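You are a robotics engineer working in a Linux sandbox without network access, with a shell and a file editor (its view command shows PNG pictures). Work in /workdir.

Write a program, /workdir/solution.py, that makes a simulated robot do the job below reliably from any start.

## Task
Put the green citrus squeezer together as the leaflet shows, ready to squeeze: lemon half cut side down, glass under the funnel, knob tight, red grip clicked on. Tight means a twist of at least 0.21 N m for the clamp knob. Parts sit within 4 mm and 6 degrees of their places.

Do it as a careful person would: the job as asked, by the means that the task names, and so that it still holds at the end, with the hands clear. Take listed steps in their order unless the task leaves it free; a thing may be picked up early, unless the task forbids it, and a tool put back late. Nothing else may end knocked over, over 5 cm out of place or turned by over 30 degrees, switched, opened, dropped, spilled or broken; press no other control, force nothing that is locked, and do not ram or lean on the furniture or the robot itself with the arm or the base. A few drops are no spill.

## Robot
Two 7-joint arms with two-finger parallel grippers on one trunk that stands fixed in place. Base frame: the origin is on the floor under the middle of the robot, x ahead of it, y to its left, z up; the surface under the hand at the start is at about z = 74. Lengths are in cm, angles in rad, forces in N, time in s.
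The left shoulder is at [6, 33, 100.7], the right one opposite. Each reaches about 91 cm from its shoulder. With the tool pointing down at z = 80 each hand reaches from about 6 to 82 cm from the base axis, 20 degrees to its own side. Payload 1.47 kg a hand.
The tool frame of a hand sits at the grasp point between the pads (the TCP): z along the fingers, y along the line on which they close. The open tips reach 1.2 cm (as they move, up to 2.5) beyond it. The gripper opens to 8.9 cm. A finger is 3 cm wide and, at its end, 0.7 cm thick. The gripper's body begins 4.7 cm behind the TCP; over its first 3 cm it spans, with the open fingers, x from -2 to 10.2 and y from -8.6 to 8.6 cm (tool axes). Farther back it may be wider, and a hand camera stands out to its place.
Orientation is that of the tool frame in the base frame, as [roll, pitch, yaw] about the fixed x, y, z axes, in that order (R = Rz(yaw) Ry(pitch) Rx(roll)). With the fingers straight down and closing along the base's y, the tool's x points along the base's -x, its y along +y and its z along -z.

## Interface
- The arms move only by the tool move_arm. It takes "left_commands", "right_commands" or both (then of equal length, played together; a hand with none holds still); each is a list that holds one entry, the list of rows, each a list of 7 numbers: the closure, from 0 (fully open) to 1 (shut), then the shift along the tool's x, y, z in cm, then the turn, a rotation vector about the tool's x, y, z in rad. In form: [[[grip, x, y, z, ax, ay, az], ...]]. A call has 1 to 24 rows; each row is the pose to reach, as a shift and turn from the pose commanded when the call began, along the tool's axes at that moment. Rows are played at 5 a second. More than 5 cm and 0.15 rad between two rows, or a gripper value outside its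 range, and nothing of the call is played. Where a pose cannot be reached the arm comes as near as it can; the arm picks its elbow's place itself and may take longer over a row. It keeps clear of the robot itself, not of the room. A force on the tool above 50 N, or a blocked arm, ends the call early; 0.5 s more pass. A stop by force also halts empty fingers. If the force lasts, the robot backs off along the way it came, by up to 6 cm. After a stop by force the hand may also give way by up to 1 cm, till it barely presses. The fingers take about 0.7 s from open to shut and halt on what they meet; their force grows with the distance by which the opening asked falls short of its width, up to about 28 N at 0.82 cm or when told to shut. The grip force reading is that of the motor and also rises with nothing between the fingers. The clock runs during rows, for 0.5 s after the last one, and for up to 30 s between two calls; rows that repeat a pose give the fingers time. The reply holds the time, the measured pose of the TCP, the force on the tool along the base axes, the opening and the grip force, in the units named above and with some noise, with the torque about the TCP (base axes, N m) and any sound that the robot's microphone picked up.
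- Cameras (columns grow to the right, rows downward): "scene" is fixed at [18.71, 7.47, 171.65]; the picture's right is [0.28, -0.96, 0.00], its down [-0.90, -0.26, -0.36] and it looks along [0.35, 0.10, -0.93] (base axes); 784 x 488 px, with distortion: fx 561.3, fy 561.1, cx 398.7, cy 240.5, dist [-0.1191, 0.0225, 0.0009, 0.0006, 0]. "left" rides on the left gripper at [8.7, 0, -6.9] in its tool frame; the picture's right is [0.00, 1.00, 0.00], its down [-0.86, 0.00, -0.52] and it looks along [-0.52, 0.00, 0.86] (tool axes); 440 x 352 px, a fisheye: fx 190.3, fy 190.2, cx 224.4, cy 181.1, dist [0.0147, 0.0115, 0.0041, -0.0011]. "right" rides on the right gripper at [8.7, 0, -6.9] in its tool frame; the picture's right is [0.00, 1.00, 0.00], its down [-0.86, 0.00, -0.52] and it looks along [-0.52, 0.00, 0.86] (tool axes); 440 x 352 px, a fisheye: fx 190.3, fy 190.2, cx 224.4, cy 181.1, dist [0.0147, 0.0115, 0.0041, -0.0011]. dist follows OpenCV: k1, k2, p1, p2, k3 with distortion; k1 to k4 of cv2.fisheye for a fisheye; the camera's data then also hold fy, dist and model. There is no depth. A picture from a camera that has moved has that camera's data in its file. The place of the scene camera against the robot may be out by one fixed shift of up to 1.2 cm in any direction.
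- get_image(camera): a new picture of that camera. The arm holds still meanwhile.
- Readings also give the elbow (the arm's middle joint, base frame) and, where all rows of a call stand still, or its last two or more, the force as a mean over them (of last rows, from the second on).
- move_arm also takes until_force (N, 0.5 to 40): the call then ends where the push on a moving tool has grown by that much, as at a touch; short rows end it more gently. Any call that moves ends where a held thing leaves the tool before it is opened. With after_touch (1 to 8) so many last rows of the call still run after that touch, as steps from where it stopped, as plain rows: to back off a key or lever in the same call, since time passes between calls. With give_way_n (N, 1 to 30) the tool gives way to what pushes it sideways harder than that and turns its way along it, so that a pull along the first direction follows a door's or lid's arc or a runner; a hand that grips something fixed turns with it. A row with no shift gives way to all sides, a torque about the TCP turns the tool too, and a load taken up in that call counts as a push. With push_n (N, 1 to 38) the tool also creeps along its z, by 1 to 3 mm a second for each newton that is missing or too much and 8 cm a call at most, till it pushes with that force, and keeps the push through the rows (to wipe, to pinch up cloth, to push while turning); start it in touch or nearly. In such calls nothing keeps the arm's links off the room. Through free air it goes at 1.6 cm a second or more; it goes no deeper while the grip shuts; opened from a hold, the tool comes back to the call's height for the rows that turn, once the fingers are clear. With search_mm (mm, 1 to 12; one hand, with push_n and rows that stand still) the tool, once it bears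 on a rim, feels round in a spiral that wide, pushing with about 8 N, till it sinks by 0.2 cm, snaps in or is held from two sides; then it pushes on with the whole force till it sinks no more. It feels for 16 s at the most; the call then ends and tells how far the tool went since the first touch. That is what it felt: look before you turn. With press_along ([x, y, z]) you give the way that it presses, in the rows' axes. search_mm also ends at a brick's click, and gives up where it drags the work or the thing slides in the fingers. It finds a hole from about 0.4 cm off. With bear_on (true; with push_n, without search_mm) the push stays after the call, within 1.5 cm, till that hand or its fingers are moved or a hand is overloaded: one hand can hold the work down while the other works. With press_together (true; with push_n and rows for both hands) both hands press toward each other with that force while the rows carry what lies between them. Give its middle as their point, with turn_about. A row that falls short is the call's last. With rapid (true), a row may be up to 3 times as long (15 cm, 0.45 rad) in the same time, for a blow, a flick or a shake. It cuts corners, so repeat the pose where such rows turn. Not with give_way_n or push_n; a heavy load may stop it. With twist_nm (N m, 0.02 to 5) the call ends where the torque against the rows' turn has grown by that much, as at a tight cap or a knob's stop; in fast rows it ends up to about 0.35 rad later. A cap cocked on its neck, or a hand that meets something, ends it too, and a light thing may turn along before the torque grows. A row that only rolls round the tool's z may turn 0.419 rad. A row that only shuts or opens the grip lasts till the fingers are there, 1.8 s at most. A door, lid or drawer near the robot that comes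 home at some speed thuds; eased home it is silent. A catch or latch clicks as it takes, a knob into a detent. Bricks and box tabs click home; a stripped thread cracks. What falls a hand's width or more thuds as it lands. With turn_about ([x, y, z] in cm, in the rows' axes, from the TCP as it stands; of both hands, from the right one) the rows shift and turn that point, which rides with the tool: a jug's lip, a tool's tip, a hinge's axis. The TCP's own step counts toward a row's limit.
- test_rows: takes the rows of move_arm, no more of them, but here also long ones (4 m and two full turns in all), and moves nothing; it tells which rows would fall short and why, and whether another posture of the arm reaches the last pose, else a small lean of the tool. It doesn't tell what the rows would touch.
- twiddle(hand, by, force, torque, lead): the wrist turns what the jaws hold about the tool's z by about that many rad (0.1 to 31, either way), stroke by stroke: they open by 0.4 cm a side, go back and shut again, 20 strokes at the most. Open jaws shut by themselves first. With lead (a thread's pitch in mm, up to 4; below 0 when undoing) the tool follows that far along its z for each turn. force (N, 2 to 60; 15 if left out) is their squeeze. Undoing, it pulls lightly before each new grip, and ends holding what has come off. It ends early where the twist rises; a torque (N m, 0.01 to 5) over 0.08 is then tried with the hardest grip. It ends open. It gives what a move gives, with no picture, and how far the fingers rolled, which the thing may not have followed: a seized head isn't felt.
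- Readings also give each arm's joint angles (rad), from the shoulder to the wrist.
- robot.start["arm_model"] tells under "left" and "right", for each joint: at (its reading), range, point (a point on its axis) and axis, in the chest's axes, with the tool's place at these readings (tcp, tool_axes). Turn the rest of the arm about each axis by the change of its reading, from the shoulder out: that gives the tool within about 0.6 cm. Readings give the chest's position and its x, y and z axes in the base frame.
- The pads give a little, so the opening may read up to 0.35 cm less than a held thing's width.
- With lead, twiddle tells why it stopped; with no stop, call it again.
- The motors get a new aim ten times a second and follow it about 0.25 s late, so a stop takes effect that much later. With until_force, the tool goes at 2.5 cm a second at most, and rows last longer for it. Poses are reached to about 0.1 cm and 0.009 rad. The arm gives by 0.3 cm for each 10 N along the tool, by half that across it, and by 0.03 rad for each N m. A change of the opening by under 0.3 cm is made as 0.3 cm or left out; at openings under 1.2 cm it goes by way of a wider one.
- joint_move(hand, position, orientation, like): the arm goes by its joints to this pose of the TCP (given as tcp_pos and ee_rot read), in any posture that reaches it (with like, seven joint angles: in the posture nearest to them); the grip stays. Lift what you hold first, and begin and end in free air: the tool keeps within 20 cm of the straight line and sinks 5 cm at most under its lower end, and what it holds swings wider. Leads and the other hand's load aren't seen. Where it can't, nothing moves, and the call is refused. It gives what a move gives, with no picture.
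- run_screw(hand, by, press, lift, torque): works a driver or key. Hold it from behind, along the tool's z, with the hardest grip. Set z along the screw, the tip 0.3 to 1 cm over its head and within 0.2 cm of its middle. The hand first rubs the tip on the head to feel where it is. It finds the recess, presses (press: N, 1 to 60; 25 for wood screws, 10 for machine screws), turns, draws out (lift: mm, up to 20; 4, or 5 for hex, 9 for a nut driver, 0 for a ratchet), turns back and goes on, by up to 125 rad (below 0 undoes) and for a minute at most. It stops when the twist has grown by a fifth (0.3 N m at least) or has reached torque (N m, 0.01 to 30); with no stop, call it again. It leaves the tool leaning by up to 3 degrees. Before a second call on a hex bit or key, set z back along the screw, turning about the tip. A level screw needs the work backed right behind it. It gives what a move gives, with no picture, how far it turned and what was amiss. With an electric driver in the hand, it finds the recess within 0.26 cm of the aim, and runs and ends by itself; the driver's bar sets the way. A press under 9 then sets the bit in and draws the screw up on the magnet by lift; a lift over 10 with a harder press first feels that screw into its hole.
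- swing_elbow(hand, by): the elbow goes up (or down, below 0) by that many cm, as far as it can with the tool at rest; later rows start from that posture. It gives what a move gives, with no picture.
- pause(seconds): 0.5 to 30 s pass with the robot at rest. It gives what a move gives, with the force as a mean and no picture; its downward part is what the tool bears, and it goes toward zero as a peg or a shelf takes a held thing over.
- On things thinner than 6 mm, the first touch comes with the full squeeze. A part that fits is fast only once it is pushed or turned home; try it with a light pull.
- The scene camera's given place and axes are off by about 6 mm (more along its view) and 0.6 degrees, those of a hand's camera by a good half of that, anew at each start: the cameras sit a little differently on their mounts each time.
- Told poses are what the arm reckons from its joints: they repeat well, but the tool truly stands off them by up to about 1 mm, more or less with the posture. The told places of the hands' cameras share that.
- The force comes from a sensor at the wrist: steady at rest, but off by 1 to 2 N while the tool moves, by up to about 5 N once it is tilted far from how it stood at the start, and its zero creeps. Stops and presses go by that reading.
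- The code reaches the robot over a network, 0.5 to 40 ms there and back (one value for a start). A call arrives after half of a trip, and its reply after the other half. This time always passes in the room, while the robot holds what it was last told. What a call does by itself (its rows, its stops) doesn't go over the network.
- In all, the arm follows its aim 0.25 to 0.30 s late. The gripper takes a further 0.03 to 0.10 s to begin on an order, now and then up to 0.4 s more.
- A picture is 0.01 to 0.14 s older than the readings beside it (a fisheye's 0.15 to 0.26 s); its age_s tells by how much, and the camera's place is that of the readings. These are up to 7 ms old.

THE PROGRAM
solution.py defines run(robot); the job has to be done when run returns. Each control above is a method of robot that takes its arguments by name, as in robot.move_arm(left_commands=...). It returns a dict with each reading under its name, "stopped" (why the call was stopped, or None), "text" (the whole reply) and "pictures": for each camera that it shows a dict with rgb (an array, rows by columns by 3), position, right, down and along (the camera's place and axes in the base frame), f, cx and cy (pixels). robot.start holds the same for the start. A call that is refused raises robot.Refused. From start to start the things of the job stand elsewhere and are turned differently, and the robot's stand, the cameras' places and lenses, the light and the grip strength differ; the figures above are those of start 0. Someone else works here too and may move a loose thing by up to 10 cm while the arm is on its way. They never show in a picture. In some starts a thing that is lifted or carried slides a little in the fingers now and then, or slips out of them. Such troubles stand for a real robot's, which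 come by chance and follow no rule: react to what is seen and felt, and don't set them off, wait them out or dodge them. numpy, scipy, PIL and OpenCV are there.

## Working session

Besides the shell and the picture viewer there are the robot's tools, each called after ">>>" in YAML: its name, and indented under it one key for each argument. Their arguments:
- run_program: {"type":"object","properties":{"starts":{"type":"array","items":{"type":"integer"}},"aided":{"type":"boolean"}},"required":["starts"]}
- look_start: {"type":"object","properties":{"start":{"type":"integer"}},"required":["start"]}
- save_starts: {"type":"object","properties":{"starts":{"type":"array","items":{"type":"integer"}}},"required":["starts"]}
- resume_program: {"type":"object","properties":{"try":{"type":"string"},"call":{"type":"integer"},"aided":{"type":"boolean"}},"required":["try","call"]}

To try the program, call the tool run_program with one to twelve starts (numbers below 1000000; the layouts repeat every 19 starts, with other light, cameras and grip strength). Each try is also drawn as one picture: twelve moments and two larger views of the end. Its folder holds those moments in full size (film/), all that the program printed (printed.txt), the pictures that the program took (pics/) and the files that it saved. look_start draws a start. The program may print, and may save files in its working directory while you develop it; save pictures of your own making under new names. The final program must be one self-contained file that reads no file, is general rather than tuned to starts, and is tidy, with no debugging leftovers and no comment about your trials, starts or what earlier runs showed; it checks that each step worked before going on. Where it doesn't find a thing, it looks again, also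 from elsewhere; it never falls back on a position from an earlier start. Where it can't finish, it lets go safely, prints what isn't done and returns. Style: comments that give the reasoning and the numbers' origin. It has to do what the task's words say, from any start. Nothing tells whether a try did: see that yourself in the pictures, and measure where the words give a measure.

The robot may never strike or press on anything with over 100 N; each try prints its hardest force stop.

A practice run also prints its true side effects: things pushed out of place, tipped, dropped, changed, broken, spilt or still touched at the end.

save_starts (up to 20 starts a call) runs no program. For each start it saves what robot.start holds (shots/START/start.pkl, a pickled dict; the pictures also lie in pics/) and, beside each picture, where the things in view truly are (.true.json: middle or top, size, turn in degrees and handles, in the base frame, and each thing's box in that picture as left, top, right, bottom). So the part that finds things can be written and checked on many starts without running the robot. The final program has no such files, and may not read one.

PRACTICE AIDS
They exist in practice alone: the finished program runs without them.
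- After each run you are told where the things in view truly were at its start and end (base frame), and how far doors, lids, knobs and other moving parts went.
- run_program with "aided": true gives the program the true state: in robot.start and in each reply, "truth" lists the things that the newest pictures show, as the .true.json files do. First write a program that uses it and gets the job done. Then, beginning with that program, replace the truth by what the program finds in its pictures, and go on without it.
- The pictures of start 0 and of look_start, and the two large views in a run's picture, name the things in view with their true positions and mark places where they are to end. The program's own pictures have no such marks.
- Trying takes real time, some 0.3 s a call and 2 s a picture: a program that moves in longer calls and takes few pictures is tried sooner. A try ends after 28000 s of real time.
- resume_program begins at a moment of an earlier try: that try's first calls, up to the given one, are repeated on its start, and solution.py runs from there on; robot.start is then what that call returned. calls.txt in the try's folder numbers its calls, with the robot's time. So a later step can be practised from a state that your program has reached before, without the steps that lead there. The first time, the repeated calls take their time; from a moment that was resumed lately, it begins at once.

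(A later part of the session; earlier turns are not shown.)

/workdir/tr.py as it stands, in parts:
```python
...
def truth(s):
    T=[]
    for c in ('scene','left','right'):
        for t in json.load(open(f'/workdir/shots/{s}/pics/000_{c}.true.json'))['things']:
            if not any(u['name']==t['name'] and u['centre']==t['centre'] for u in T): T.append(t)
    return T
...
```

```bash
cd /workdir; cat src/40_vision.py; cat src/50_arm.py
```

```text
# ---------------------------------------------------------------- seeing
# A thing is measured by laying its outline over pictures and moving it until
# the outline sits on the pictures' edges.

class Camera:
    def __init__(self, name):
        self.name = name
        self.fix = np.eye(4)  # where the camera truly sits, seen from its told pose


class Picture:
    def __init__(self, data, camera, tools, gaps, arms):
        self.camera, self.data, self.gaps, self.arms = camera, data, dict(gaps), arms
        axes = np.array([data["right"], data["down"], data["along"]]).T
        self.told = pose(data["position"], Rotation.from_matrix(axes).as_matrix())
        self.tools = dict(tools)
        if camera.name in HANDS:
            self.tools[camera.name] = self.told @ inv(CAMERA_MOUNT)
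        self.rgb = np.asarray(data["rgb"])
        self.fisheye = data.get("model") == "fisheye"

    @property
    def frame(self):
        return self.told @ self.camera.fix

    @cached_property
    def slopes(self):
        """The smoothed picture and its change per pixel along the columns and the rows."""
        smooth = cv2.GaussianBlur(self.rgb.astype(np.float32), (0, 0), 0.6)
        return smooth, cv2.Scharr(smooth, -1, 1, 0) / 32, cv2.Scharr(smooth, -1, 0, 1) / 32

    def pixels(self, c):
        """Pixels of points given in the camera's own axes."""
        d, k = self.data, self.data["dist"]
        if self.fisheye:
            r = np.hypot(c[..., 0], c[..., 1]) + 1e-9
            t = np.arctan2(r, c[..., 2])
            scale = t * np.polyval([k[3], k[2], k[1], k[0], 1], np.minimum(t * t, 2)) / r
            x, y = c[..., 0] * scale, c[..., 1] * scale
        else:
            depth = np.maximum(c[..., 2], 1e-3)
            u, v = c[..., 0] / depth, c[..., 1] / depth
            r2 = np.minimum(u * u + v * v, 1.5)
            scale = np.polyval([k[4], k[1], k[0], 1], r2)
            x = u * scale + 2 * k[2] * u * v + k[3] * (r2 + 2 * u * u)
            y = v * scale + k[2] * (r2 + 2 * v * v) + 2 * k[3] * u * v
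        return np.stack([d["f"] * x + d["cx"], d.get("fy", d["f"]) * y + d["cy"]], -1)

    def project(self, points):
        return self.pixels(apply(inv(self.frame), points))

    def inside(self, uv, border=3):
        rows, columns = self.rgb.shape[:2]
        ok = (np.abs(uv - (columns / 2, rows / 2)) < (columns / 2 - border, rows / 2 - border)).all(-1)
        if self.fisheye:  # the lens lights a circle only
            ok &= np.linalg.norm(uv - (self.data["cx"], self.data["cy"]), axis=-1) < 1.12 * self.data["f"] - border
        return ok

    def placed(self, thing):
        return thing.pose if thing.carrier is None else self.tools[thing.carrier] @ thing.pose

    def hidden(self, points, things=(), fingers=True):
        """Which points (base frame) lie behind other things or behind the robot."""
        eye = self.frame[:3, 3]
        covers = [(t.shape, self.placed(t)) for t in things]
        if fingers:
            covers += [(hand_shape(round(self.gaps[h], 1)), self.tools[h]) for h in HANDS]
        out = np.zeros(len(points), bool)
        for shape, at in covers:
            back = inv(at)
            out |= shape.hides(apply(back, points), apply(back, eye), -0.06)
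        balls = [self.arms[h] for h in HANDS if h != self.camera.name]
        for middle, radius in ((b[:3], b[3]) for b in np.vstack(balls) if b[3] > 2):
            rays = eye - points
            t = np.clip(((middle - points) * rays).sum(1) / (rays * rays).sum(1), 0, 1)
            out |= np.linalg.norm(points + t[:, None] * rays - middle, axis=1) < radius
        return out

    def sample(self, image, uv):
        uv = uv.astype(np.float32)
        return cv2.remap(image, uv[..., 0], uv[..., 1], cv2.INTER_LINEAR, borderMode=cv2.BORDER_REPLICATE)

    def edges_across(self, uv, normals, reach):
        """Edges met along each normal: offsets in half pixels, their quality (0 to 1) and their exact offsets."""
        steps = np.arange(-np.ceil(reach) - 2, np.ceil(reach) + 2.1, 0.5)
        tangents = np.c_[-normals[:, 1], normals[:, 0]]
        line = uv[:, None] + steps[:, None] * normals[:, None]
        smooth, dx, dy = (sum(self.sample(image, line + k * tangents[:, None]) for k in (-1.3, 0, 1.3)) / 3
                          for image in self.slopes)
        nx, ny = normals.T[:, :, None, None]
        across, along = np.linalg.norm(dx * nx + dy * ny, axis=2), np.linalg.norm(dy * nx - dx * ny, axis=2)
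        before, after = np.roll(across, 1, 1), np.roll(across, -1, 1)
        peak = (across > before) & (across >= after)
        peak[:, [0, -1]] = False
        # An edge counts by its contrast over the grain, by running the right way,
        # and less beside a stronger one, where sharpening draws a false edge.
        quality = across ** 2 / (across ** 2 + (1.5 + 0.015 * smooth.mean(2)) ** 2)
        quality *= (across ** 2 / (across ** 2 + along ** 2 + 1e-6)) ** 2
        quality *= np.sqrt(across / (ndimage.maximum_filter1d(across, 11, axis=1) + 1e-6))
        exact = steps + 0.25 * np.clip((before - after) / (before - 2 * across + after - 1e-6), -2, 2)
        return steps, quality * peak, exact


class Sighting:
    """The visible outline of one thing in one picture, and how it moves with the thing and the camera."""

    def __init__(self, thing, picture, others):
        self.thing, self.picture = thing, picture
        at = picture.placed(thing)
        points, tangents, weights = thing.shape.outline(apply(inv(at), picture.frame[:3, 3]))
        world = apply(at, points)
        uv = picture.project(world)
        run = (picture.project(world + 0.01 * tangents @ at[:3, :3].T) - uv) / 0.01
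        keep = picture.inside(uv) & ~picture.hidden(world, [t for t in others if t is not thing], thing.kind != "hand")
        self.points, self.uv = points[keep], uv[keep]
        self.normals = unit(np.c_[-run[keep, 1], run[keep, 0]])
        # Points that crowd within two pixels of each other share their evidence.
        self.weights = weights[keep] * np.minimum(1, np.linalg.norm(run[keep], axis=1) * thing.shape.step / 2)

    def linearised(self, pivot):
        """Pixels now, and their change along the normals with a small move of the thing (about pivot) and the camera."""
        picture, thing = self.picture, self.thing
        view = inv(picture.frame) @ picture.placed(thing) @ inv(thing.pose) @ pivot
        local = apply(inv(pivot) @ thing.pose, self.points)
        c = apply(view, local)
        uv = picture.pixels(c)
        rate = np.stack([((picture.pixels(c + 1e-3 * e) - uv) * self.normals).sum(1) / 1e-3 for e in np.eye(3)], 1)
        turned = rate @ view[:3, :3]
        return uv, np.c_[turned, np.cross(local, turned)], -np.c_[rate, np.cross(c, rate)]


class Unknown:
    """A thing whose pose is in doubt by sigma (three shifts, three turns) along the axes of pivot."""

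    def __init__(self, thing, sigma, pivot=None):
        self.thing, self.start = thing, thing.pose.copy()
        self.sigma = np.maximum(np.array(sigma, float), 1e-5)
        self.pivot = pose(thing.middle) if pivot is None else pivot
        self.x = np.zeros(6)

    def move(self, by):
        self.x = self.x + by
        self.thing.pose = self.pivot @ pose(self.x[:3], self.x[3:]) @ inv(self.pivot) @ self.start

    @property
    def moved_pivot(self):
        return self.pivot @ pose(self.x[:3])


def sightings(thing, pictures, others):
    found = [Sighting(thing, picture, others) for picture in pictures]
    return [s for s in found if len(s.points) >= 6]


def support(thing, pictures, others, tolerance=0.8):
    """The share of the visible outline that lies on edges, and how much outline is visible."""
    hit = total = 0.0
    for s in sightings(thing, pictures, others):
        _, quality, exact = s.picture.edges_across(s.uv, s.normals, 2)
        hit += s.weights @ (quality * np.exp(-0.5 * (exact / tolerance) ** 2)).max(1)
        total += s.weights.sum()
    return hit / (total + 1e-6), total


def hunt(unknown, pictures, others, scale=1.0):
    """Try many poses within the doubt and take the one whose outline meets most edges."""
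    sigma, tables = unknown.sigma * scale, []
    for s in sightings(unknown.thing, pictures, others):
        every = slice(None, None, 1 + len(s.points) // 160)
        rate = s.linearised(unknown.moved_pivot)[1][every]
        reach = min(24.0, 2 + 2.2 * np.linalg.norm(rate * sigma, axis=1).max())
        steps, quality, _ = s.picture.edges_across(s.uv[every], s.normals[every], reach)
        tables.append((rate, steps, quality * (s.weights[every] * every.step)[:, None], reach))
    if not tables:
        return
    draws = np.random.default_rng(0).normal(size=(700, 6))
    draws[0] = 0
    seeds = np.zeros((1, 6))
    for spread in (1.1, 0.4, 0.15):
        trials = (seeds[:, None] + draws[:700 // len(seeds)] * sigma * spread).reshape(-1, 6)
        score = np.zeros(len(trials))
        for rate, steps, quality, reach in tables:
            blur = 2 * max(0.7, reach * spread / 12)  # in half pixels
            kernel = np.exp(-0.5 * (np.arange(-int(3 * blur), int(3 * blur) + 1) / blur) ** 2)
            near = ndimage.grey_dilation(np.log(quality + 1e-6), structure=np.log(kernel)[None], mode="nearest")
            index = np.clip(np.rint((trials @ rate.T - steps[0]) * 2).astype(int), 0, len(steps) - 1)
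            score += np.exp(near)[np.arange(len(rate)), index].sum(1)
        score *= 1 - 0.004 * (((trials + unknown.x) / unknown.sigma) ** 2).sum(1)
        seeds = trials[np.argsort(-score)[:7]]
    unknown.move(seeds[0])


def polish(unknowns, pictures, others, cameras=(), widths=(1.6, 1.1, 0.8, 0.7)):
    """Least squares on the nearest edges, for several things at once and, if asked, the cameras' mounts."""
    # The mounts are off by about 4 mm (more along the view) and 0.35 degrees; the scene camera's twice that.
    doubts = [u.sigma for u in unknowns]
    doubts += [np.array([0.3, 0.3, 0.5, 0.007, 0.007, 0.007]) * (2.5 if c.name == "scene" else 1) for c in cameras]
    prior = np.diag(np.concatenate(doubts) ** -2.0)
    normal = prior
    for k, width in enumerate(widths):
        if k % 2 == 0:
            seen = [(i, s) for i, u in enumerate(unknowns) for s in sightings(u.thing, pictures, others)]
        state = [u.x for u in unknowns] + [np.r_[c.fix[:3, 3], rotvec(c.fix[:3, :3])] for c in cameras]
        normal, pull = prior.copy(), -prior @ np.concatenate(state)
        for i, s in seen:
            uv, by_thing, by_camera = s.linearised(unknowns[i].moved_pivot)
            _, quality, exact = s.picture.edges_across(uv, s.normals, 2 * width)
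            liking = quality * np.exp(-0.5 * (exact / width) ** 2)
            best = liking.argmax(1)
            offset, weight = exact[np.arange(len(uv)), best], s.weights * liking.max(1)
            columns, rate = np.arange(6 * i, 6 * i + 6), by_thing
            if s.picture.camera in cameras:
                j = 6 * (len(unknowns) + cameras.index(s.picture.camera))
                columns, rate = np.r_[columns, j:j + 6], np.c_[by_thing, by_camera]
            normal[np.ix_(columns, columns)] += rate.T @ (rate * weight[:, None])
            pull[columns] += rate.T @ (weight * offset)
        step = np.linalg.solve(normal, pull).reshape(-1, 6)
        for u, by in zip(unknowns, step):
            u.move(by)
        for camera, by in zip(cameras, step[len(unknowns):]):
            camera.fix = camera.fix @ pose(by[:3], by[3:])
    return np.linalg.inv(normal)


def measure(unknown, pictures, others):
    """Find a thing within its doubt; returns the support for the pose that it then has."""
    hunt(unknown, pictures, others)
    hunt(unknown, pictures, others, 0.3)
    polish([unknown], pictures, others)
    return support(unknown.thing, pictures, others)[0]


def on_table(thing, shift, turn):
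    """The doubt of a thing that rests on the table: the told heights are good to about 1 mm."""
    spins = thing.kind in ("dish", "glass", "funnel", "strainer", "lemon", "sleeve") and abs(thing.pose[2, 2]) > 0.9
    return Unknown(thing, (shift, shift, 0.04, 0, 0, 0 if spins else turn))


# ---------------------------------------------------------------- the arms

TURN_COST = 20.0  # cm of shift that count as much as 1 rad of turn
ROW_SHIFT, ROW_TURN = 3.0, 0.13  # a row in free air; the limits are 5 cm and 0.15 rad


class Arm:
    """Kinematics from the told arm model. Its least-change tracking matches the robot's own choice of elbow."""

    def __init__(self, start, hand):
        model, chest, axes = start["arm_model"][hand], np.array(start["chest position"]), np.array(start["chest axes"])
        self.home = np.array(model["at"])
        self.low, self.high = np.array(model["range"]).T
        self.points, self.axes = np.array(model["point"]) @ axes + chest, unit(np.array(model["axis"]) @ axes)
        self.tool = pose(np.array(model["tcp"]) @ axes + chest,
                         Rotation.from_matrix((np.array(model["tool_axes"]) @ axes).T).as_matrix())
        self.cross = np.array([np.cross(np.eye(3), a) for a in self.axes])
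        self.cross2 = self.cross @ self.cross
        self.shoulder = self.points[0]

    def forward(self, Q):
        """Joint points, joint axes and tool poses for rows of joint angles."""
        d = (Q - self.home)[..., None, None]
        turns = np.eye(3) + np.sin(d) * self.cross + (1 - np.cos(d)) * self.cross2
        R, t = np.tile(np.eye(3), (len(Q), 1, 1)), np.zeros((len(Q), 3))
        points, axes, T = np.empty((len(Q), 7, 3)), np.empty((len(Q), 7, 3)), np.zeros((len(Q), 4, 4))
        for j in range(7):
            points[:, j], axes[:, j] = R @ self.points[j] + t, R @ self.axes[j]
            R = R @ turns[:, j]
            t = points[:, j] - R @ self.points[j]
        T[:, :3, :3], T[:, :3, 3], T[:, 3, 3] = R @ self.tool[:3, :3], R @ self.tool[:3, 3] + t, 1
        return points, axes, T

    def track(self, Q, goals, rounds, free_roll=False):
        """Joint angles for the goal poses, reached from Q by the least change; and the error that is left."""
        low, high = self.low.copy(), self.high.copy()
        if free_roll:
            low[6], high[6] = -20, 20
        for k in range(rounds + 1):
            points, axes, T = self.forward(Q)
            turn = rotvec(goals[:, :3, :3] @ T[:, :3, :3].transpose(0, 2, 1))
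            error = np.c_[goals[:, :3, 3] - T[:, :3, 3], TURN_COST * turn]
            if k == rounds:
                return Q, np.linalg.norm(error, axis=1)
            J = np.concatenate([np.cross(axes, T[:, None, :3, 3] - points), TURN_COST * axes], 2)
            willing = J * np.clip(np.minimum(Q - low, high - Q) / 0.3, 0.02, 1)[..., None]
            step = (willing @ np.linalg.solve(J.transpose(0, 2, 1) @ willing + np.eye(6), error[..., None]))[..., 0]
            step *= np.minimum(1, 0.3 / (np.abs(step).max(1, keepdims=True) + 1e-9))
            Q = np.clip(Q + step, low + 0.02, high - 0.02)

    def solve(self, goals, rest):
        """The postures in which the arm arrives at the goals from its rest posture, wrist roll within its range."""
        Q, start = np.tile(rest, (len(goals), 1)), self.forward(rest[None])[2][0]
        lean = np.array([swing(start[:3, 2], g[:3, 2]) for g in goals])
        for f in np.linspace(0, 1, 9)[1:]:
            between = np.tile(np.eye(4), (len(goals), 1, 1))
            between[:, :3, :3] = Rotation.from_rotvec(f * lean).as_matrix() @ start[:3, :3]
            between[:, :3, 3] = start[:3, 3] + f * (goals[:, :3, 3] - start[:3, 3])
            Q, _ = self.track(Q, between, 2, True)
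        _, axes, T = self.forward(Q)
        Q[:, 6] += (rotvec(goals[:, :3, :3] @ T[:, :3, :3].transpose(0, 2, 1)) * axes[:, 6]).sum(1)
        Q, error = self.track(Q, goals, 6, True)
        Q[:, 6] = wrap(Q[:, 6])
        return Q, error

    def room(self, Q):
        """How far the joints are from their ends; the elbow's end is the stretched arm, at 0.41 rad."""
        return np.minimum(np.minimum(Q - self.low, self.high - Q).min(-1), Q[..., 3] - 0.41)

    def balls(self, Q, gap, load=None):
        """Middles and radii of balls that hold hand, load and forearm; and how many of them belong to the hand."""
        points, _, T = self.forward(Q)
        local = hand_balls(round(gap, 1))
        if load is not None:
            local = np.vstack([local, np.c_[apply(load.pose, load.shape.beads), np.full(len(load.shape.beads), 0.2)]])
        f = np.linspace(0, 1, 7)[:, None]
        middles = [T[:, None, :3, 3] + local[:, :3] @ T[:, :3, :3].transpose(0, 2, 1),
                   points[:, None, 4] * (1 - f) + points[:, None, 3] * f]
        return np.concatenate(middles, 1), np.r_[local[:, 3], 7.0, 6.5, 6.0, 6.0, 6.5, 7.0, 7.5], len(local)

    def whole(self, q, gap):
        """Rows of x, y, z and radius for the entire arm, down to its foot."""
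        middles, radii, _ = self.balls(q[None], gap)
        elbow = self.forward(q[None])[0][0, 3]
        trunk = np.vstack([np.linspace(elbow, self.shoulder, 6)[1:], self.shoulder - EZ * np.array([[8], [16], [24]])])
        return np.vstack([np.c_[middles[0], radii], np.c_[trunk, np.full(len(trunk), 8.0)]])


class Room:
    """What an arm must keep clear of: skin points, the table, the wall behind it, and the robot itself."""

    def __init__(self, points, wall, other_arm, shoulder):
        self.tree, self.wall, self.shoulder = cKDTree(points), wall, shoulder
        self.other = other_arm[other_arm[:, 3] > 2]

    def clearance(self, middles, radii, hand_count):
        gaps = np.empty(middles.shape[:2])
        for group in (radii < 1, (radii >= 1) & (radii < 3), radii >= 3):
            far = radii[group].max() + 3
            distance = self.tree.query(middles[:, group], distance_upper_bound=far)[0]
            gaps[:, group] = np.minimum(distance, far)
        gaps = np.minimum(gaps, np.minimum(middles[..., 2] - TABLE, self.wall - middles[..., 0])) - radii
        large = radii > 2
        robot = np.linalg.norm(middles[:, large, None] - self.other[:, :3], axis=3) - self.other[:, 3]
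        # The robot keeps some 3 cm from itself; the arm's own foot and shoulder are 9 cm thick.
        own = middles[:, :hand_count + 1] - self.shoulder
        own[..., 2] = np.maximum(own[..., 2] - 4, 0)
        own = np.linalg.norm(own, axis=2) - radii[:hand_count + 1] - 9
        return np.min([gaps.min(1), (robot.min(2) - radii[large]).min(1) - 3, own.min(1) - 1], 0).clip(max=3)


def straight(a, b, shift=ROW_SHIFT, turn=ROW_TURN):
    """Poses from a (left out) to b along a straight line."""
    d, w = b[:3, 3] - a[:3, 3], rotvec(b[:3, :3] @ a[:3, :3].T)
    n = int(max(1, np.ceil(np.linalg.norm(d) / shift - 1e-6), np.ceil(np.linalg.norm(w) / turn - 1e-6)))
    return [pose(a[:3, 3] + f * d, pose(turn=f * w)[:3, :3] @ a[:3, :3]) for f in np.arange(1, n + 1) / n]


def turnings(a, b):
    """Ways to turn from a to b, as (angle, function of 0..1): about the upright or the tool's axis, either way round."""
    Ra, Rb, ways = a[:3, :3], b[:3, :3], []
    lean = swing(Ra[:, 2], Rb[:, 2])
    roll = yaw_of((pose(turn=lean)[:3, :3] @ Ra).T @ Rb)
    tip = swing(EZ, Ra @ Rb.T @ EZ) * -1
    spin = yaw_of(Rb @ (pose(turn=tip)[:3, :3] @ Ra).T)
    for extra in (0, 2 * np.pi):
        r, s = roll - np.copysign(extra, roll), spin - np.copysign(extra, spin)
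        ways.append((np.linalg.norm(tip) + abs(s), lambda f, s=s: (yawed(f * s) @ pose(turn=f * tip))[:3, :3] @ Ra))
        if min(-Ra[2, 2], -Rb[2, 2]) < 0.99:
            ways.append((np.linalg.norm(lean) + abs(r) + 0.5,
                         lambda f, r=r: pose(turn=f * lean)[:3, :3] @ Ra @ yawed(f * r)[:3, :3]))
    return ways


def route(a, b, vias, turning):
    """Poses from a to b through the points vias; the tool turns between the first and the last of them."""
    angle, turned = turning
    line = np.array(vias, float)
    run = np.r_[0, np.cumsum(np.linalg.norm(np.diff(line, axis=0), axis=1) + 1e-6)]
    n = int(max(1, np.ceil(run[-1] / ROW_SHIFT), np.ceil(angle / ROW_TURN)))
    middle = [pose([np.interp(f * run[-1], run, line[:, k]) for k in range(3)], turned(f)) for f in np.arange(n + 1) / n]
    first = straight(a, middle[0]) if np.linalg.norm(line[0] - a[:3, 3]) > 0.01 else []
    last = straight(middle[-1], b) if np.linalg.norm(line[-1] - b[:3, 3]) > 0.01 else []
    return first + middle[1:] + last


def via_choices(a, b):
    """Batches of waypoints: the direct line, then over things, then round them nearer the robot, then anywhere."""
    p, q = a[:3, 3], b[:3, 3]

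    def at(point, z):
        return np.r_[point[:2], max(point[2], TABLE + z)]

    yield [[p, q], [p + 3 * EZ, q + 3 * EZ], [p - 6 * a[:3, 2], q - 6 * b[:3, 2]]]
    heights = (12, 19, 27, 33, 40)
    yield [v for z in heights for v in ([at(p, z), at(q, z)], [at(p, z), q], [p, at(q, z)])]
    yield [[at(p, min(z, 14)), (x, (p[1] + q[1]) / 2, TABLE + z), at(q, min(z, 14))]
           for x in (32, 42, 52) for z in (14, 26, 36)]
    rng = np.random.default_rng(1)
    for spread in (6, 10, 14, 18):
        yield [[p + rng.uniform(0, 6) * unit(EZ * rng.random() - a[:3, 2]),
                at(p + rng.normal(size=3) * spread - EX * spread / 2, 10),
                at(q + rng.normal(size=3) * spread - EX * spread / 2, 10),
                q + rng.uniform(0, 6) * unit(EZ * rng.random() - b[:3, 2])] for _ in range(14)]


def follow(arm, Q, paths, room, gap, load, free_roll=False):
    """Track several paths at once. Returns, per path and pose, joints, tracking error and clearance."""
    n = max(map(len, paths))
    goals = np.array([list(p) + [p[-1]] * (n - len(p)) for p in paths])
    joints, errors = np.empty((len(paths), n, 7)), np.empty((len(paths), n))
    for k in range(n):
        Q, errors[:, k] = arm.track(Q, goals[:, k], 3, free_roll)
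        joints[:, k] = Q
    clear = np.full(errors.shape, -9.0)
    for i in np.flatnonzero(errors.max(1) < 0.2):
        m = len(paths[i])
        clear[i, :m] = room.clearance(*arm.balls(joints[i, :m], gap, load))
        clear[i, m:] = clear[i, m - 1]
    return joints, errors, clear


def plan_route(arm, q, a, b, room, gap, load, tail=()):
    """The shortest of many ways from a to b that the arm can follow, and from whose end it can go on along tail."""
    ways = turnings(a, b)
    here = room.clearance(*arm.balls(q[None], gap, load))[0]
    for batch in via_choices(a, b):
        paths = [route(a, b, vias, way) for vias in batch for way in ways]
        joints, errors, clear = follow(arm, np.tile(q, (len(paths), 1)), paths, room, gap, load)
        for i in np.argsort([len(p) for p in paths], kind="stable"):
            places = np.array([T[:3, 3] for T in paths[i]])
            n, there = len(places), clear[i, len(places) - 1]
            # 1.2 cm to spare, except where the way has to begin or end closer than that.
            needed = np.min([np.full(n, 1.2), here - 0.1 + 0.1 * np.linalg.norm(places - a[:3, 3], axis=1),
                             max(there, 0.15) - 0.1 + 0.1 * np.linalg.norm(places - b[:3, 3], axis=1)], 0)
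            jump = np.abs(np.diff(np.vstack([q, joints[i, :n]]), axis=0)).max()
            slack = min(0.06, arm.room(q) - 0.01)
            if (clear[i, :n] < needed).any() or jump > 0.45 or arm.room(joints[i, :n]).min() < slack:
                continue
            if len(tail):
                after, error, free = follow(arm, joints[i, n - 1:n], [tail], room, gap, None)
                if error.max() > 0.1 or free.min() < -0.1 or arm.room(after).min() < 0.04:
                    continue
            return paths[i]
    return None
```

View /workdir/start0/pics/000_scene.png

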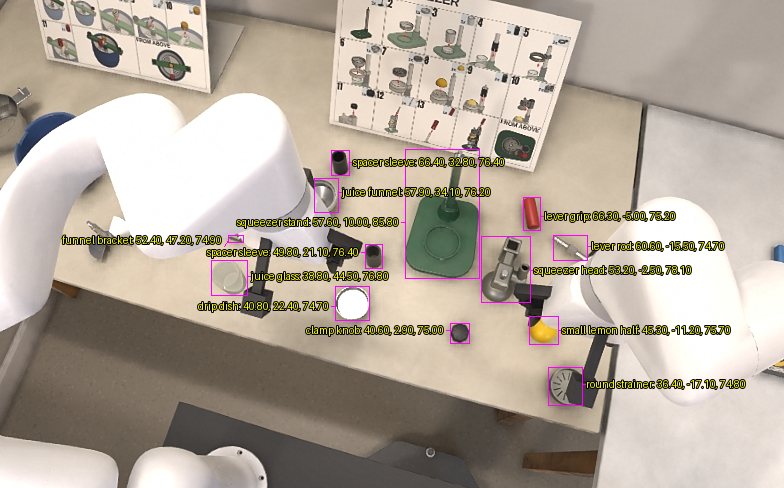

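```bash
cd /workdir; cat tr.py dev/vt.py solution.py; cat dev/lib1.py; python -c "
from tr import truth
for t in truth(0): print(t)"; ls v | tail -50
```

```text
import json,pickle,numpy as np
def truth(s):
    T=[]
    for c in ('scene','left','right'):
        for t in json.load(open(f'/workdir/shots/{s}/pics/000_{c}.true.json'))['things']:
            if not any(u['name']==t['name'] and u['centre']==t['centre'] for u in T): T.append(t)
    return T
if __name__=='__main__':
    by={}
    for s in range(19):
        d=pickle.load(open(f'shots/{s}/start.pkl','rb'))
        print(s,d['left_tcp_pos'],d['right_tcp_pos'],d['pictures']['scene']['position'],d['pictures']['scene']['f'],d['pictures']['left']['f'],d['chest position'],len(truth(s)))
        for t in truth(s): by.setdefault(t['name'],[]).append((s,t))
    for n,l in by.items():
        print(n,len(l), set(tuple(t['size']) for s,t in l), set(t['tilt'] for s,t in l),set(tuple(t['foot_top_z']) for s,t in l), set(k for s,t in l for k in t))
        print('   ',' '.join(f"{s}:({t['centre'][0]:.0f},{t['centre'][1]:.0f},{t['yaw']:.0f})" for s,t in l))
import numpy as np,cv2,pickle
def proj(p,X):
    Rm=np.array([p['right'],p['down'],p['along']]); c=(np.asarray(X,float)-p['position'])@Rm.T
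    k=p['dist']
    if p['model']=='fisheye':
        r=np.hypot(c[...,0],c[...,1])+1e-12; t=np.arctan2(r,c[...,2]); t2=t*t
        s=t*(1+t2*(k[0]+t2*(k[1]+t2*(k[2]+t2*k[3]))))/r
        return np.stack([p['f']*s*c[...,0]+p['cx'],p['fy']*s*c[...,1]+p['cy']],-1)
    x=c[...,0]/c[...,2]; y=c[...,1]/c[...,2]; r2=x*x+y*y; d=1+r2*(k[0]+r2*(k[1]+r2*k[4]))
    return np.stack([p['f']*(x*d+2*k[2]*x*y+k[3]*(r2+2*x*x))+p['cx'],p['fy']*(y*d+k[2]*(r2+2*y*y)+2*k[3]*x*y)+p['cy']],-1)
def vcam(p,T,half,n):
    a=np.asarray(T,float)-p['position']; d=np.linalg.norm(a); a=a/d
    r=np.cross(a,[0,0,1.]) if abs(a[2])<.99 else -np.array(p['right'])
    r=r-a*(r@a); r/=np.linalg.norm(r); dn=np.cross(a,r)
    return dict(position=p['position'],right=r,down=dn,along=a,f=n/2*d/half,fy=n/2*d/half,cx=n/2-.5,cy=n/2-.5,dist=[0]*5,model='radial')
def rect(p,T,half,n=440,ret=False):
    v=vcam(p,T,half,n); g=(np.arange(n)-v['cx'])/v['f']
    X=v['position']+v['along']+g[None,:,None]*v['right']+g[:,None,None]*v['down']
    uv=proj(p,X).astype(np.float32)
    im=cv2.remap(np.ascontiguousarray(p['rgb'][...,::-1]),uv[...,0],uv[...,1],cv2.INTER_CUBIC)
    return (im,v) if ret else im
def sheet(ims,w,fn):
    ims=list(ims)
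    while len(ims)%w: ims.append(np.zeros_like(ims[0]))
    cv2.imwrite(fn,np.vstack([np.hstack(ims[i:i+w]) for i in range(0,len(ims),w)]))
def lab(im,t):
    cv2.putText(im,str(t),(4,16),0,.5,(0,0,0),3); cv2.putText(im,str(t),(4,16),0,.5,(0,255,255),1); return im
import sys; sys.path.insert(0,'/workdir/dev')
from kin import *
from lib0 import *
class B(A):
    def __init__(s,robot):
        A.__init__(s,robot); s.ch={h:Chain(robot.start,h) for h in('left','right')}; s.wallx=75.
    def obst(s,T):
        c=[]
        for t in T:
            x,y,z=t['centre']; a=np.radians(t['yaw']); u=np.array([-np.sin(a),np.cos(a)])
            if 'leaflet' in t['name']: s.wallx=x-9.7; continue
            if t['name']=='squeezer stand':
                c.append((x,y,8,75.5)); c.append((x+4.3*u[0],y+4.3*u[1],2,98))
            else: c.append((x,y,max(t['size'][:2] if t['tilt']<45 else t['size'])/2,t['foot_top_z'][1]))
        s.cyl=np.array(c)
    def line(s,p0,R0,p1,R1):
        w=rlog(R1@R0.T); n=int(max(1,np.ceil(np.linalg.norm(p1-p0)/3),np.ceil(np.linalg.norm(w)/.14)))
        return [(p0+(p1-p0)*k/n,rotv(w*k/n)@R0) for k in range(1,n+1)]
    def check(s,h,way,gap=8.9):
        q=np.array([s.last[h+'_joint angles']]); p,R=s.pose(h); m=99
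        for p1,R1 in way:
            for pp,RR in s.line(p,R,p1,R1):
                q,e=s.ch[h].ik(q,pp[None],RR[None],6)
                if e[0]>.3: return -9
                m=min(m,clear(*body(s.ch[h],q,gap),s.cyl,s.wallx)[0])
                if m<0: return m
            p,R=p1,R1
        s.qp=q[0]
        return m
    def safe(s,h,p,R,m=.8):
        p0,R0=s.pose(h); p=np.array(p,float)
        for z in (0,88,94,102,106):
            way=[(np.r_[p0[:2],max(z,p0[2])],R0),(np.r_[p[:2],max(z,p[2])],R),(p,R)] if z else [(p,R)]
            if s.check(h,way)>m:
                for a,b in way: s.go(h,a,b)
                s.verbose and print('   pred',np.round(s.qp,2))
                return True
        s.verbose and print('no way',h,np.round(p,1)); return False
    def view(s,h,target,yaw,pitch,dist,off=0.,tag=''):
        R=down(yaw)@Rot.from_euler('y',-pitch).as_matrix()
        al=R@(CAMR[:,2]*np.cos(off)-CAMR[:,1]*np.sin(off))
        if s.safe(h,np.array(target)-al*dist-R@CAMP,R):
            s.last=s.r.pause(seconds=0.5); s.pic(h,tag)
def run(robot):
    a=B(robot); a.obst(robot.start['truth'])
    def shot(c,tag):
        a.last=robot.pause(seconds=0.8); a.pic(c,tag)
    # own fingers at several openings, over bare table
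    a.go('left',[40,60,108],down(0))
    a.go('right',[45,-20,95],down(-1.2))
    for g in (0,.2,.4,.6,.8,1):
        a.go('right',[45,-20,95],down(-1.2),grip=g); shot('right','fing')
    a.go('right',[40,-5,105],down(0),grip=0)
    R=down(-np.pi/2)@Rot.from_euler('y',-1.0).as_matrix()
    a.go('left',[40,38,112],down(0)@Rot.from_euler('x',-0.0).as_matrix())
    a.go('left',[40,33,112],down(-.5))
    print(robot.joint_move(hand='left',position=[40,22,112],orientation=list(Rot.from_matrix(R).as_euler('xyz')))['text'][-300:])
    a.last=robot.pause(seconds=.5)
    for y,g in ((0,0),(0,.65),(-np.pi/2,.65),(-np.pi/2,0),(-np.pi,0)):
        a.go('right',[40,-5,105],down(y),grip=g); shot('left','hand')
    a.pic('scene')
    a.save()
import sys; sys.path.insert(0,'/workdir/dev')
from kin import *
from lib0 import *
class B(A):
    def __init__(s,robot):
        A.__init__(s,robot); s.ch={h:Chain(robot.start,h) for h in('left','right')}; s.wallx=75.
    def obst(s,T):
        c=[]
        for t in T:
            x,y,z=t['centre']; a=np.radians(t['yaw']); u=np.array([-np.sin(a),np.cos(a)])
            if 'leaflet' in t['name']: s.wallx=x-9.7; continue
            if t['name']=='squeezer stand':
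                c.append((x,y,8,75.5)); c.append((x+4.3*u[0],y+4.3*u[1],2,98))
            else: c.append((x,y,max(t['size'][:2] if t['tilt']<45 else t['size'])/2,t['foot_top_z'][1]))
        s.cyl=np.array(c)
    def line(s,p0,R0,p1,R1):
        w=rlog(R1@R0.T); n=int(max(1,np.ceil(np.linalg.norm(p1-p0)/3),np.ceil(np.linalg.norm(w)/.14)))
        return [(p0+(p1-p0)*k/n,rotv(w*k/n)@R0) for k in range(1,n+1)]
    def check(s,h,way,gap=8.9):
        q=np.array([s.last[h+'_joint angles']]); p,R=s.pose(h); m=99
        for p1,R1 in way:
            for pp,RR in s.line(p,R,p1,R1):
                q,e=s.ch[h].ik(q,pp[None],RR[None],6)
                if e[0]>.3: return -9
                m=min(m,clear(*body(s.ch[h],q,gap),s.cyl,s.wallx)[0])
                if m<0: return m
            p,R=p1,R1
        s.qp=q[0]
        return m
    def safe(s,h,p,R,m=.8):
        p0,R0=s.pose(h); p=np.array(p,float)
        for z in (0,88,94,102,106):
            way=[(np.r_[p0[:2],max(z,p0[2])],R0),(np.r_[p[:2],max(z,p[2])],R),(p,R)] if z else [(p,R)]
            if s.check(h,way)>m:
                for a,b in way: s.go(h,a,b)
                s.verbose and print('   pred',np.round(s.qp,2))
                return True
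        s.verbose and print('no way',h,np.round(p,1)); return False
    def view(s,h,target,yaw,pitch,dist,off=0.,tag=''):
        R=down(yaw)@Rot.from_euler('y',-pitch).as_matrix()
        al=R@(CAMR[:,2]*np.cos(off)-CAMR[:,1]*np.sin(off))
        if s.safe(h,np.array(target)-al*dist-R@CAMP,R):
            s.last=s.r.pause(seconds=0.5); s.pic(h,tag)
{'name': 'squeezer stand', 'centre': [57.6, 10.0, 85.8], 'size': [12.7, 15.4, 23.7], 'yaw': -87.0, 'tilt': 0, 'foot_top_z': [74.0, 97.7], 'box': [405, 149, 479, 278]}
{'name': 'drip dish', 'centre': [40.8, 22.4, 74.7], 'size': [6.0, 6.0, 1.4], 'yaw': 119.0, 'tilt': 0, 'foot_top_z': [74.0, 75.4], 'box': [335, 286, 369, 320]}
{'name': 'juice glass', 'centre': [38.8, 44.5, 76.8], 'size': [5.2, 5.1, 5.6], 'yaw': 64.0, 'tilt': 0, 'foot_top_z': [74.0, 79.6], 'box': [211, 260, 247, 295]}
{'name': 'spacer sleeve', 'centre': [66.4, 32.8, 76.4], 'size': [2.9, 2.9, 4.8], 'yaw': 38.0, 'tilt': 0, 'foot_top_z': [74.0, 78.8], 'box': [331, 150, 349, 175]}
{'name': 'spacer sleeve', 'centre': [49.8, 21.1, 76.4], 'size': [2.9, 2.9, 4.8], 'yaw': -106.0, 'tilt': 0, 'foot_top_z': [74.0, 78.8], 'box': [365, 244, 382, 268]}
{'name': 'funnel bracket', 'centre': [52.4, 47.2, 74.9], 'size': [7.8, 11.5, 1.8], 'yaw': 87.0, 'tilt': 0, 'foot_top_z': [74.0, 75.8], 'box': [228, 235, 243, 242]}
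{'name': 'juice funnel', 'centre': [57.9, 34.1, 76.2], 'size': [7.0, 7.0, 4.4], 'yaw': -44.0, 'tilt': 0, 'foot_top_z': [74.0, 78.4], 'box': [314, 178, 338, 212]}
{'name': 'round strainer', 'centre': [36.4, -17.1, 74.8], 'size': [6.2, 6.2, 1.7], 'yaw': 117.0, 'tilt': 0, 'foot_top_z': [74.0, 75.7], 'box': [548, 367, 582, 405]}
{'name': 'small lemon half', 'centre': [45.3, -11.2, 75.7], 'size': [5.0, 5.0, 3.3], 'yaw': 104.0, 'tilt': 0, 'foot_top_z': [74.0, 77.3], 'box': [529, 316, 558, 344]}
{'name': 'squeezer head', 'centre': [53.2, -2.5, 78.1], 'size': [7.0, 10.5, 8.2], 'yaw': -95.0, 'tilt': 0, 'foot_top_z': [74.0, 82.2], 'box': [481, 236, 530, 302]}
{'name': 'lever rod', 'centre': [60.6, -15.5, 74.7], 'size': [1.5, 1.7, 11.8], 'yaw': 69.0, 'tilt': 92, 'foot_top_z': [73.8, 75.7], 'box': [553, 235, 587, 260]}
{'name': 'clamp knob', 'centre': [40.6, 2.9, 75.0], 'size': [3.2, 3.2, 2.0], 'yaw': 63.0, 'tilt': 0, 'foot_top_z': [74.0, 76.0], 'box': [450, 323, 469, 343]}
{'name': 'lever grip', 'centre': [66.3, -5.0, 75.2], 'size': [2.4, 2.4, 5.8], 'yaw': 137.0, 'tilt': 90, 'foot_top_z': [74.0, 76.4], 'box': [523, 197, 540, 230]}
a.png
b.png
c.png
d.png
e.png
```

```bash
cd /workdir; cat runs/006_start0/calls.txt | head -30; python - <<'E'
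import pickle
d=pickle.load(open('shots/0/start.pkl','rb'))
print(d.keys()); print(d['arm_model']['right']); print({k:v for k,v in d['pictures']['left'].items() if k!='rgb'})
E
cat dev/lib0.py; cat shots/0/pics/000_scene.true.json | head -c 600
```

```text
1 2.4 s move_arm
2 4.7 s move_arm
3 5.5 s move_arm
4 6.8 s pause
5 6.8 s get_image
6 7.6 s move_arm
7 8.9 s pause
8 9.0 s get_image
9 10.2 s move_arm
10 11.6 s pause
11 11.6 s get_image
12 12.4 s move_arm
13 13.7 s pause
14 13.8 s get_image
15 15.0 s move_arm
16 16.4 s pause
17 16.4 s get_image
18 17.2 s move_arm
19 18.5 s pause
20 18.6 s get_image
21 20.9 s move_arm
22 22.6 s move_arm
23 24.0 s move_arm
24 29.2 s joint_move
25 30.3 s pause
26 31.0 s move_arm
27 32.4 s pause
28 32.4 s get_image
29 33.2 s move_arm
30 34.5 s pause
dict_keys(['stopped', 'text', 'clock', 'left_tcp_pos', 'left_ee_rot', 'left_contact_force', 'left_moment', 'left_finger_gap', 'left_gripper_force', 'left_joint angles', 'left_elbow', 'right_tcp_pos', 'right_ee_rot', 'right_contact_force', 'right_moment', 'right_finger_gap', 'right_gripper_force', 'right_joint angles', 'right_elbow', 'chest position', 'chest axes', 'pictures', 'arm_model'])
{'at': [0.79063, -0.25569, -0.12374, 2.04221, -0.03246, 1.35403, -2.46353], 'range': [[-3.05433, 3.05433], [-2.02458, 2.05949], [-3.05433, 3.05433], [-0.05236, 3.15905], [-3.05433, 3.05433], [-1.65806, 3.10669], [-3.05433, 3.05433]], 'point': [[6.0, -33.0, 0.0], [6.0, -33.0, 0.0], [0.79, -38.27, 28.35], [4.79, -35.14, 29.66], [32.3, -13.32, 29.84], [32.3, -13.32, 29.84], [38.22, -8.56, 20.14]], 'axis': [[0.0, 0.0, 1.0], [-0.7108, 0.7034, 0.0], [-0.178, -0.1798, 0.9675], [-0.6213, 0.783, 0.0312], [0.7607, 0.6122, -0.2156], [-0.6271, 0.779, -0.0004], [-0.0002, -0.0007, -1.0]], 'slides': [False, False, False, False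, False, False, False], 'tcp': [38.22, -8.57, 5.16], 'tool_axes': [[-1.0, 0.0003, 0.0002], [0.0003, 1.0, -0.0007], [-0.0002, -0.0007, -1.0]]}
{'position': array([ 29.56,  26.1 , 113.37]), 'right': array([-0.0011,  1.    ,  0.0011]), 'down': array([8.549e-01, 4.000e-04, 5.188e-01]), 'along': array([ 0.5188,  0.0016, -0.8549]), 'f': 190.3, 'cx': 224.4, 'cy': 181.1, 'fy': 190.2, 'dist': array([ 0.0147,  0.0115,  0.0041, -0.0011]), 'model': 'fisheye', 'age_s': 0.207}
import numpy as np, time, pickle, os
from scipy.spatial.transform import Rotation as Rot
def rpy(e): return Rot.from_euler('xyz',e).as_matrix()
def down(yaw):
    # camera on the side opposite to direction yaw
    return Rot.from_euler('z',yaw).as_matrix()@np.diag([-1.,1,-1])
CAMP=np.array([8.7,0,-6.9]); 
CAMR=np.array([[0,1,0],[-0.856,0,-0.517],[-0.517,0,0.856]]).T
class A:
    verbose=False
    def __init__(s,robot):
        s.r=robot; s.last=robot.start; s.g={'left':0.,'right':0.}; s.log=[]
    def pose(s,h): return np.array(s.last[h+'_tcp_pos'],float), rpy(s.last[h+'_ee_rot'])
    def go(s,h,p,R=None,grip=None,step=4.,turn=0.14,**kw):
        for it in range(6):
            p0,R0=s.pose(h)
            if R is None: R=R0
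            if grip is not None: s.g[h]=grip
            d=R0.T@(np.array(p)-p0); w=Rot.from_matrix(R0.T@R).as_rotvec()
            n=int(max(1,np.ceil(np.linalg.norm(d)/step),np.ceil(np.linalg.norm(w)/turn)))
            rows=[[s.g[h],*map(float,d*k/n),*map(float,w*k/n)] for k in range(1,min(n,24)+1)]
            t=time.time()
            s.last=s.r.move_arm(**{h+'_commands':[rows]},**kw)
            p1,R1=s.pose(h)
            s.verbose and print(h,'go',np.round(p,2),'err',np.round(p1-p,2),round(np.linalg.norm(Rot.from_matrix(R1.T@R).as_rotvec()),3),s.last['stopped'],'t',s.last['clock'],round(time.time()-t,2),np.round(s.last[h+'_joint angles'],2))
            if n<=24: break
        return s.last
    def pic(s,c,tag=''):
        t=time.time()
        r=s.r.get_image(camera=c)
        p=r['pictures'][c]
        s.log.append(dict(tag=tag,cam=c,pic=p,read={k:v for k,v in s.last.items() if k not in('pictures','arm_model')},truth=r.get('truth')))
        s.verbose and print('pic',len(s.log)-1,tag,round(time.time()-t,2))
        return r
    def look(s,h,target,yaw,pitch,dist):
        # camera looks at target; pitch = tool tilt forward (0: fingers down)
        R=down(yaw)@Rot.from_euler('y',-pitch).as_matrix()
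        al=R@CAMR[:,2]
        c=np.array(target)-al*dist
        s.go(h,c-R@CAMP,R)
    def save(s): pickle.dump(s.log,open('log.pkl','wb'))
{"time_s": 0.0, "things": [{"name": "squeezer stand", "centre": [57.6, 10.0, 85.8], "size": [12.7, 15.4, 23.7], "yaw": -87.0, "tilt": 0, "foot_top_z": [74.0, 97.7], "box": [405, 149, 479, 278]}, {"name": "drip dish", "centre": [40.8, 22.4, 74.7], "size": [6.0, 6.0, 1.4], "yaw": 119.0, "tilt": 0, "foot_top_z": [74.0, 75.4], "box": [335, 286, 369, 320]}, {"name": "juice glass", "centre": [38.8, 44.5, 76.8], "size": [5.2, 5.1, 5.6], "yaw": 64.0, "tilt": 0, "foot_top_z": [74.0, 79.6], "box": [211, 260, 247, 295]}, {"name": "spacer sleeve", "centre": [66.4, 32.8, 76.4], "size": [2.9, 2.9, 4.8], "ya
```

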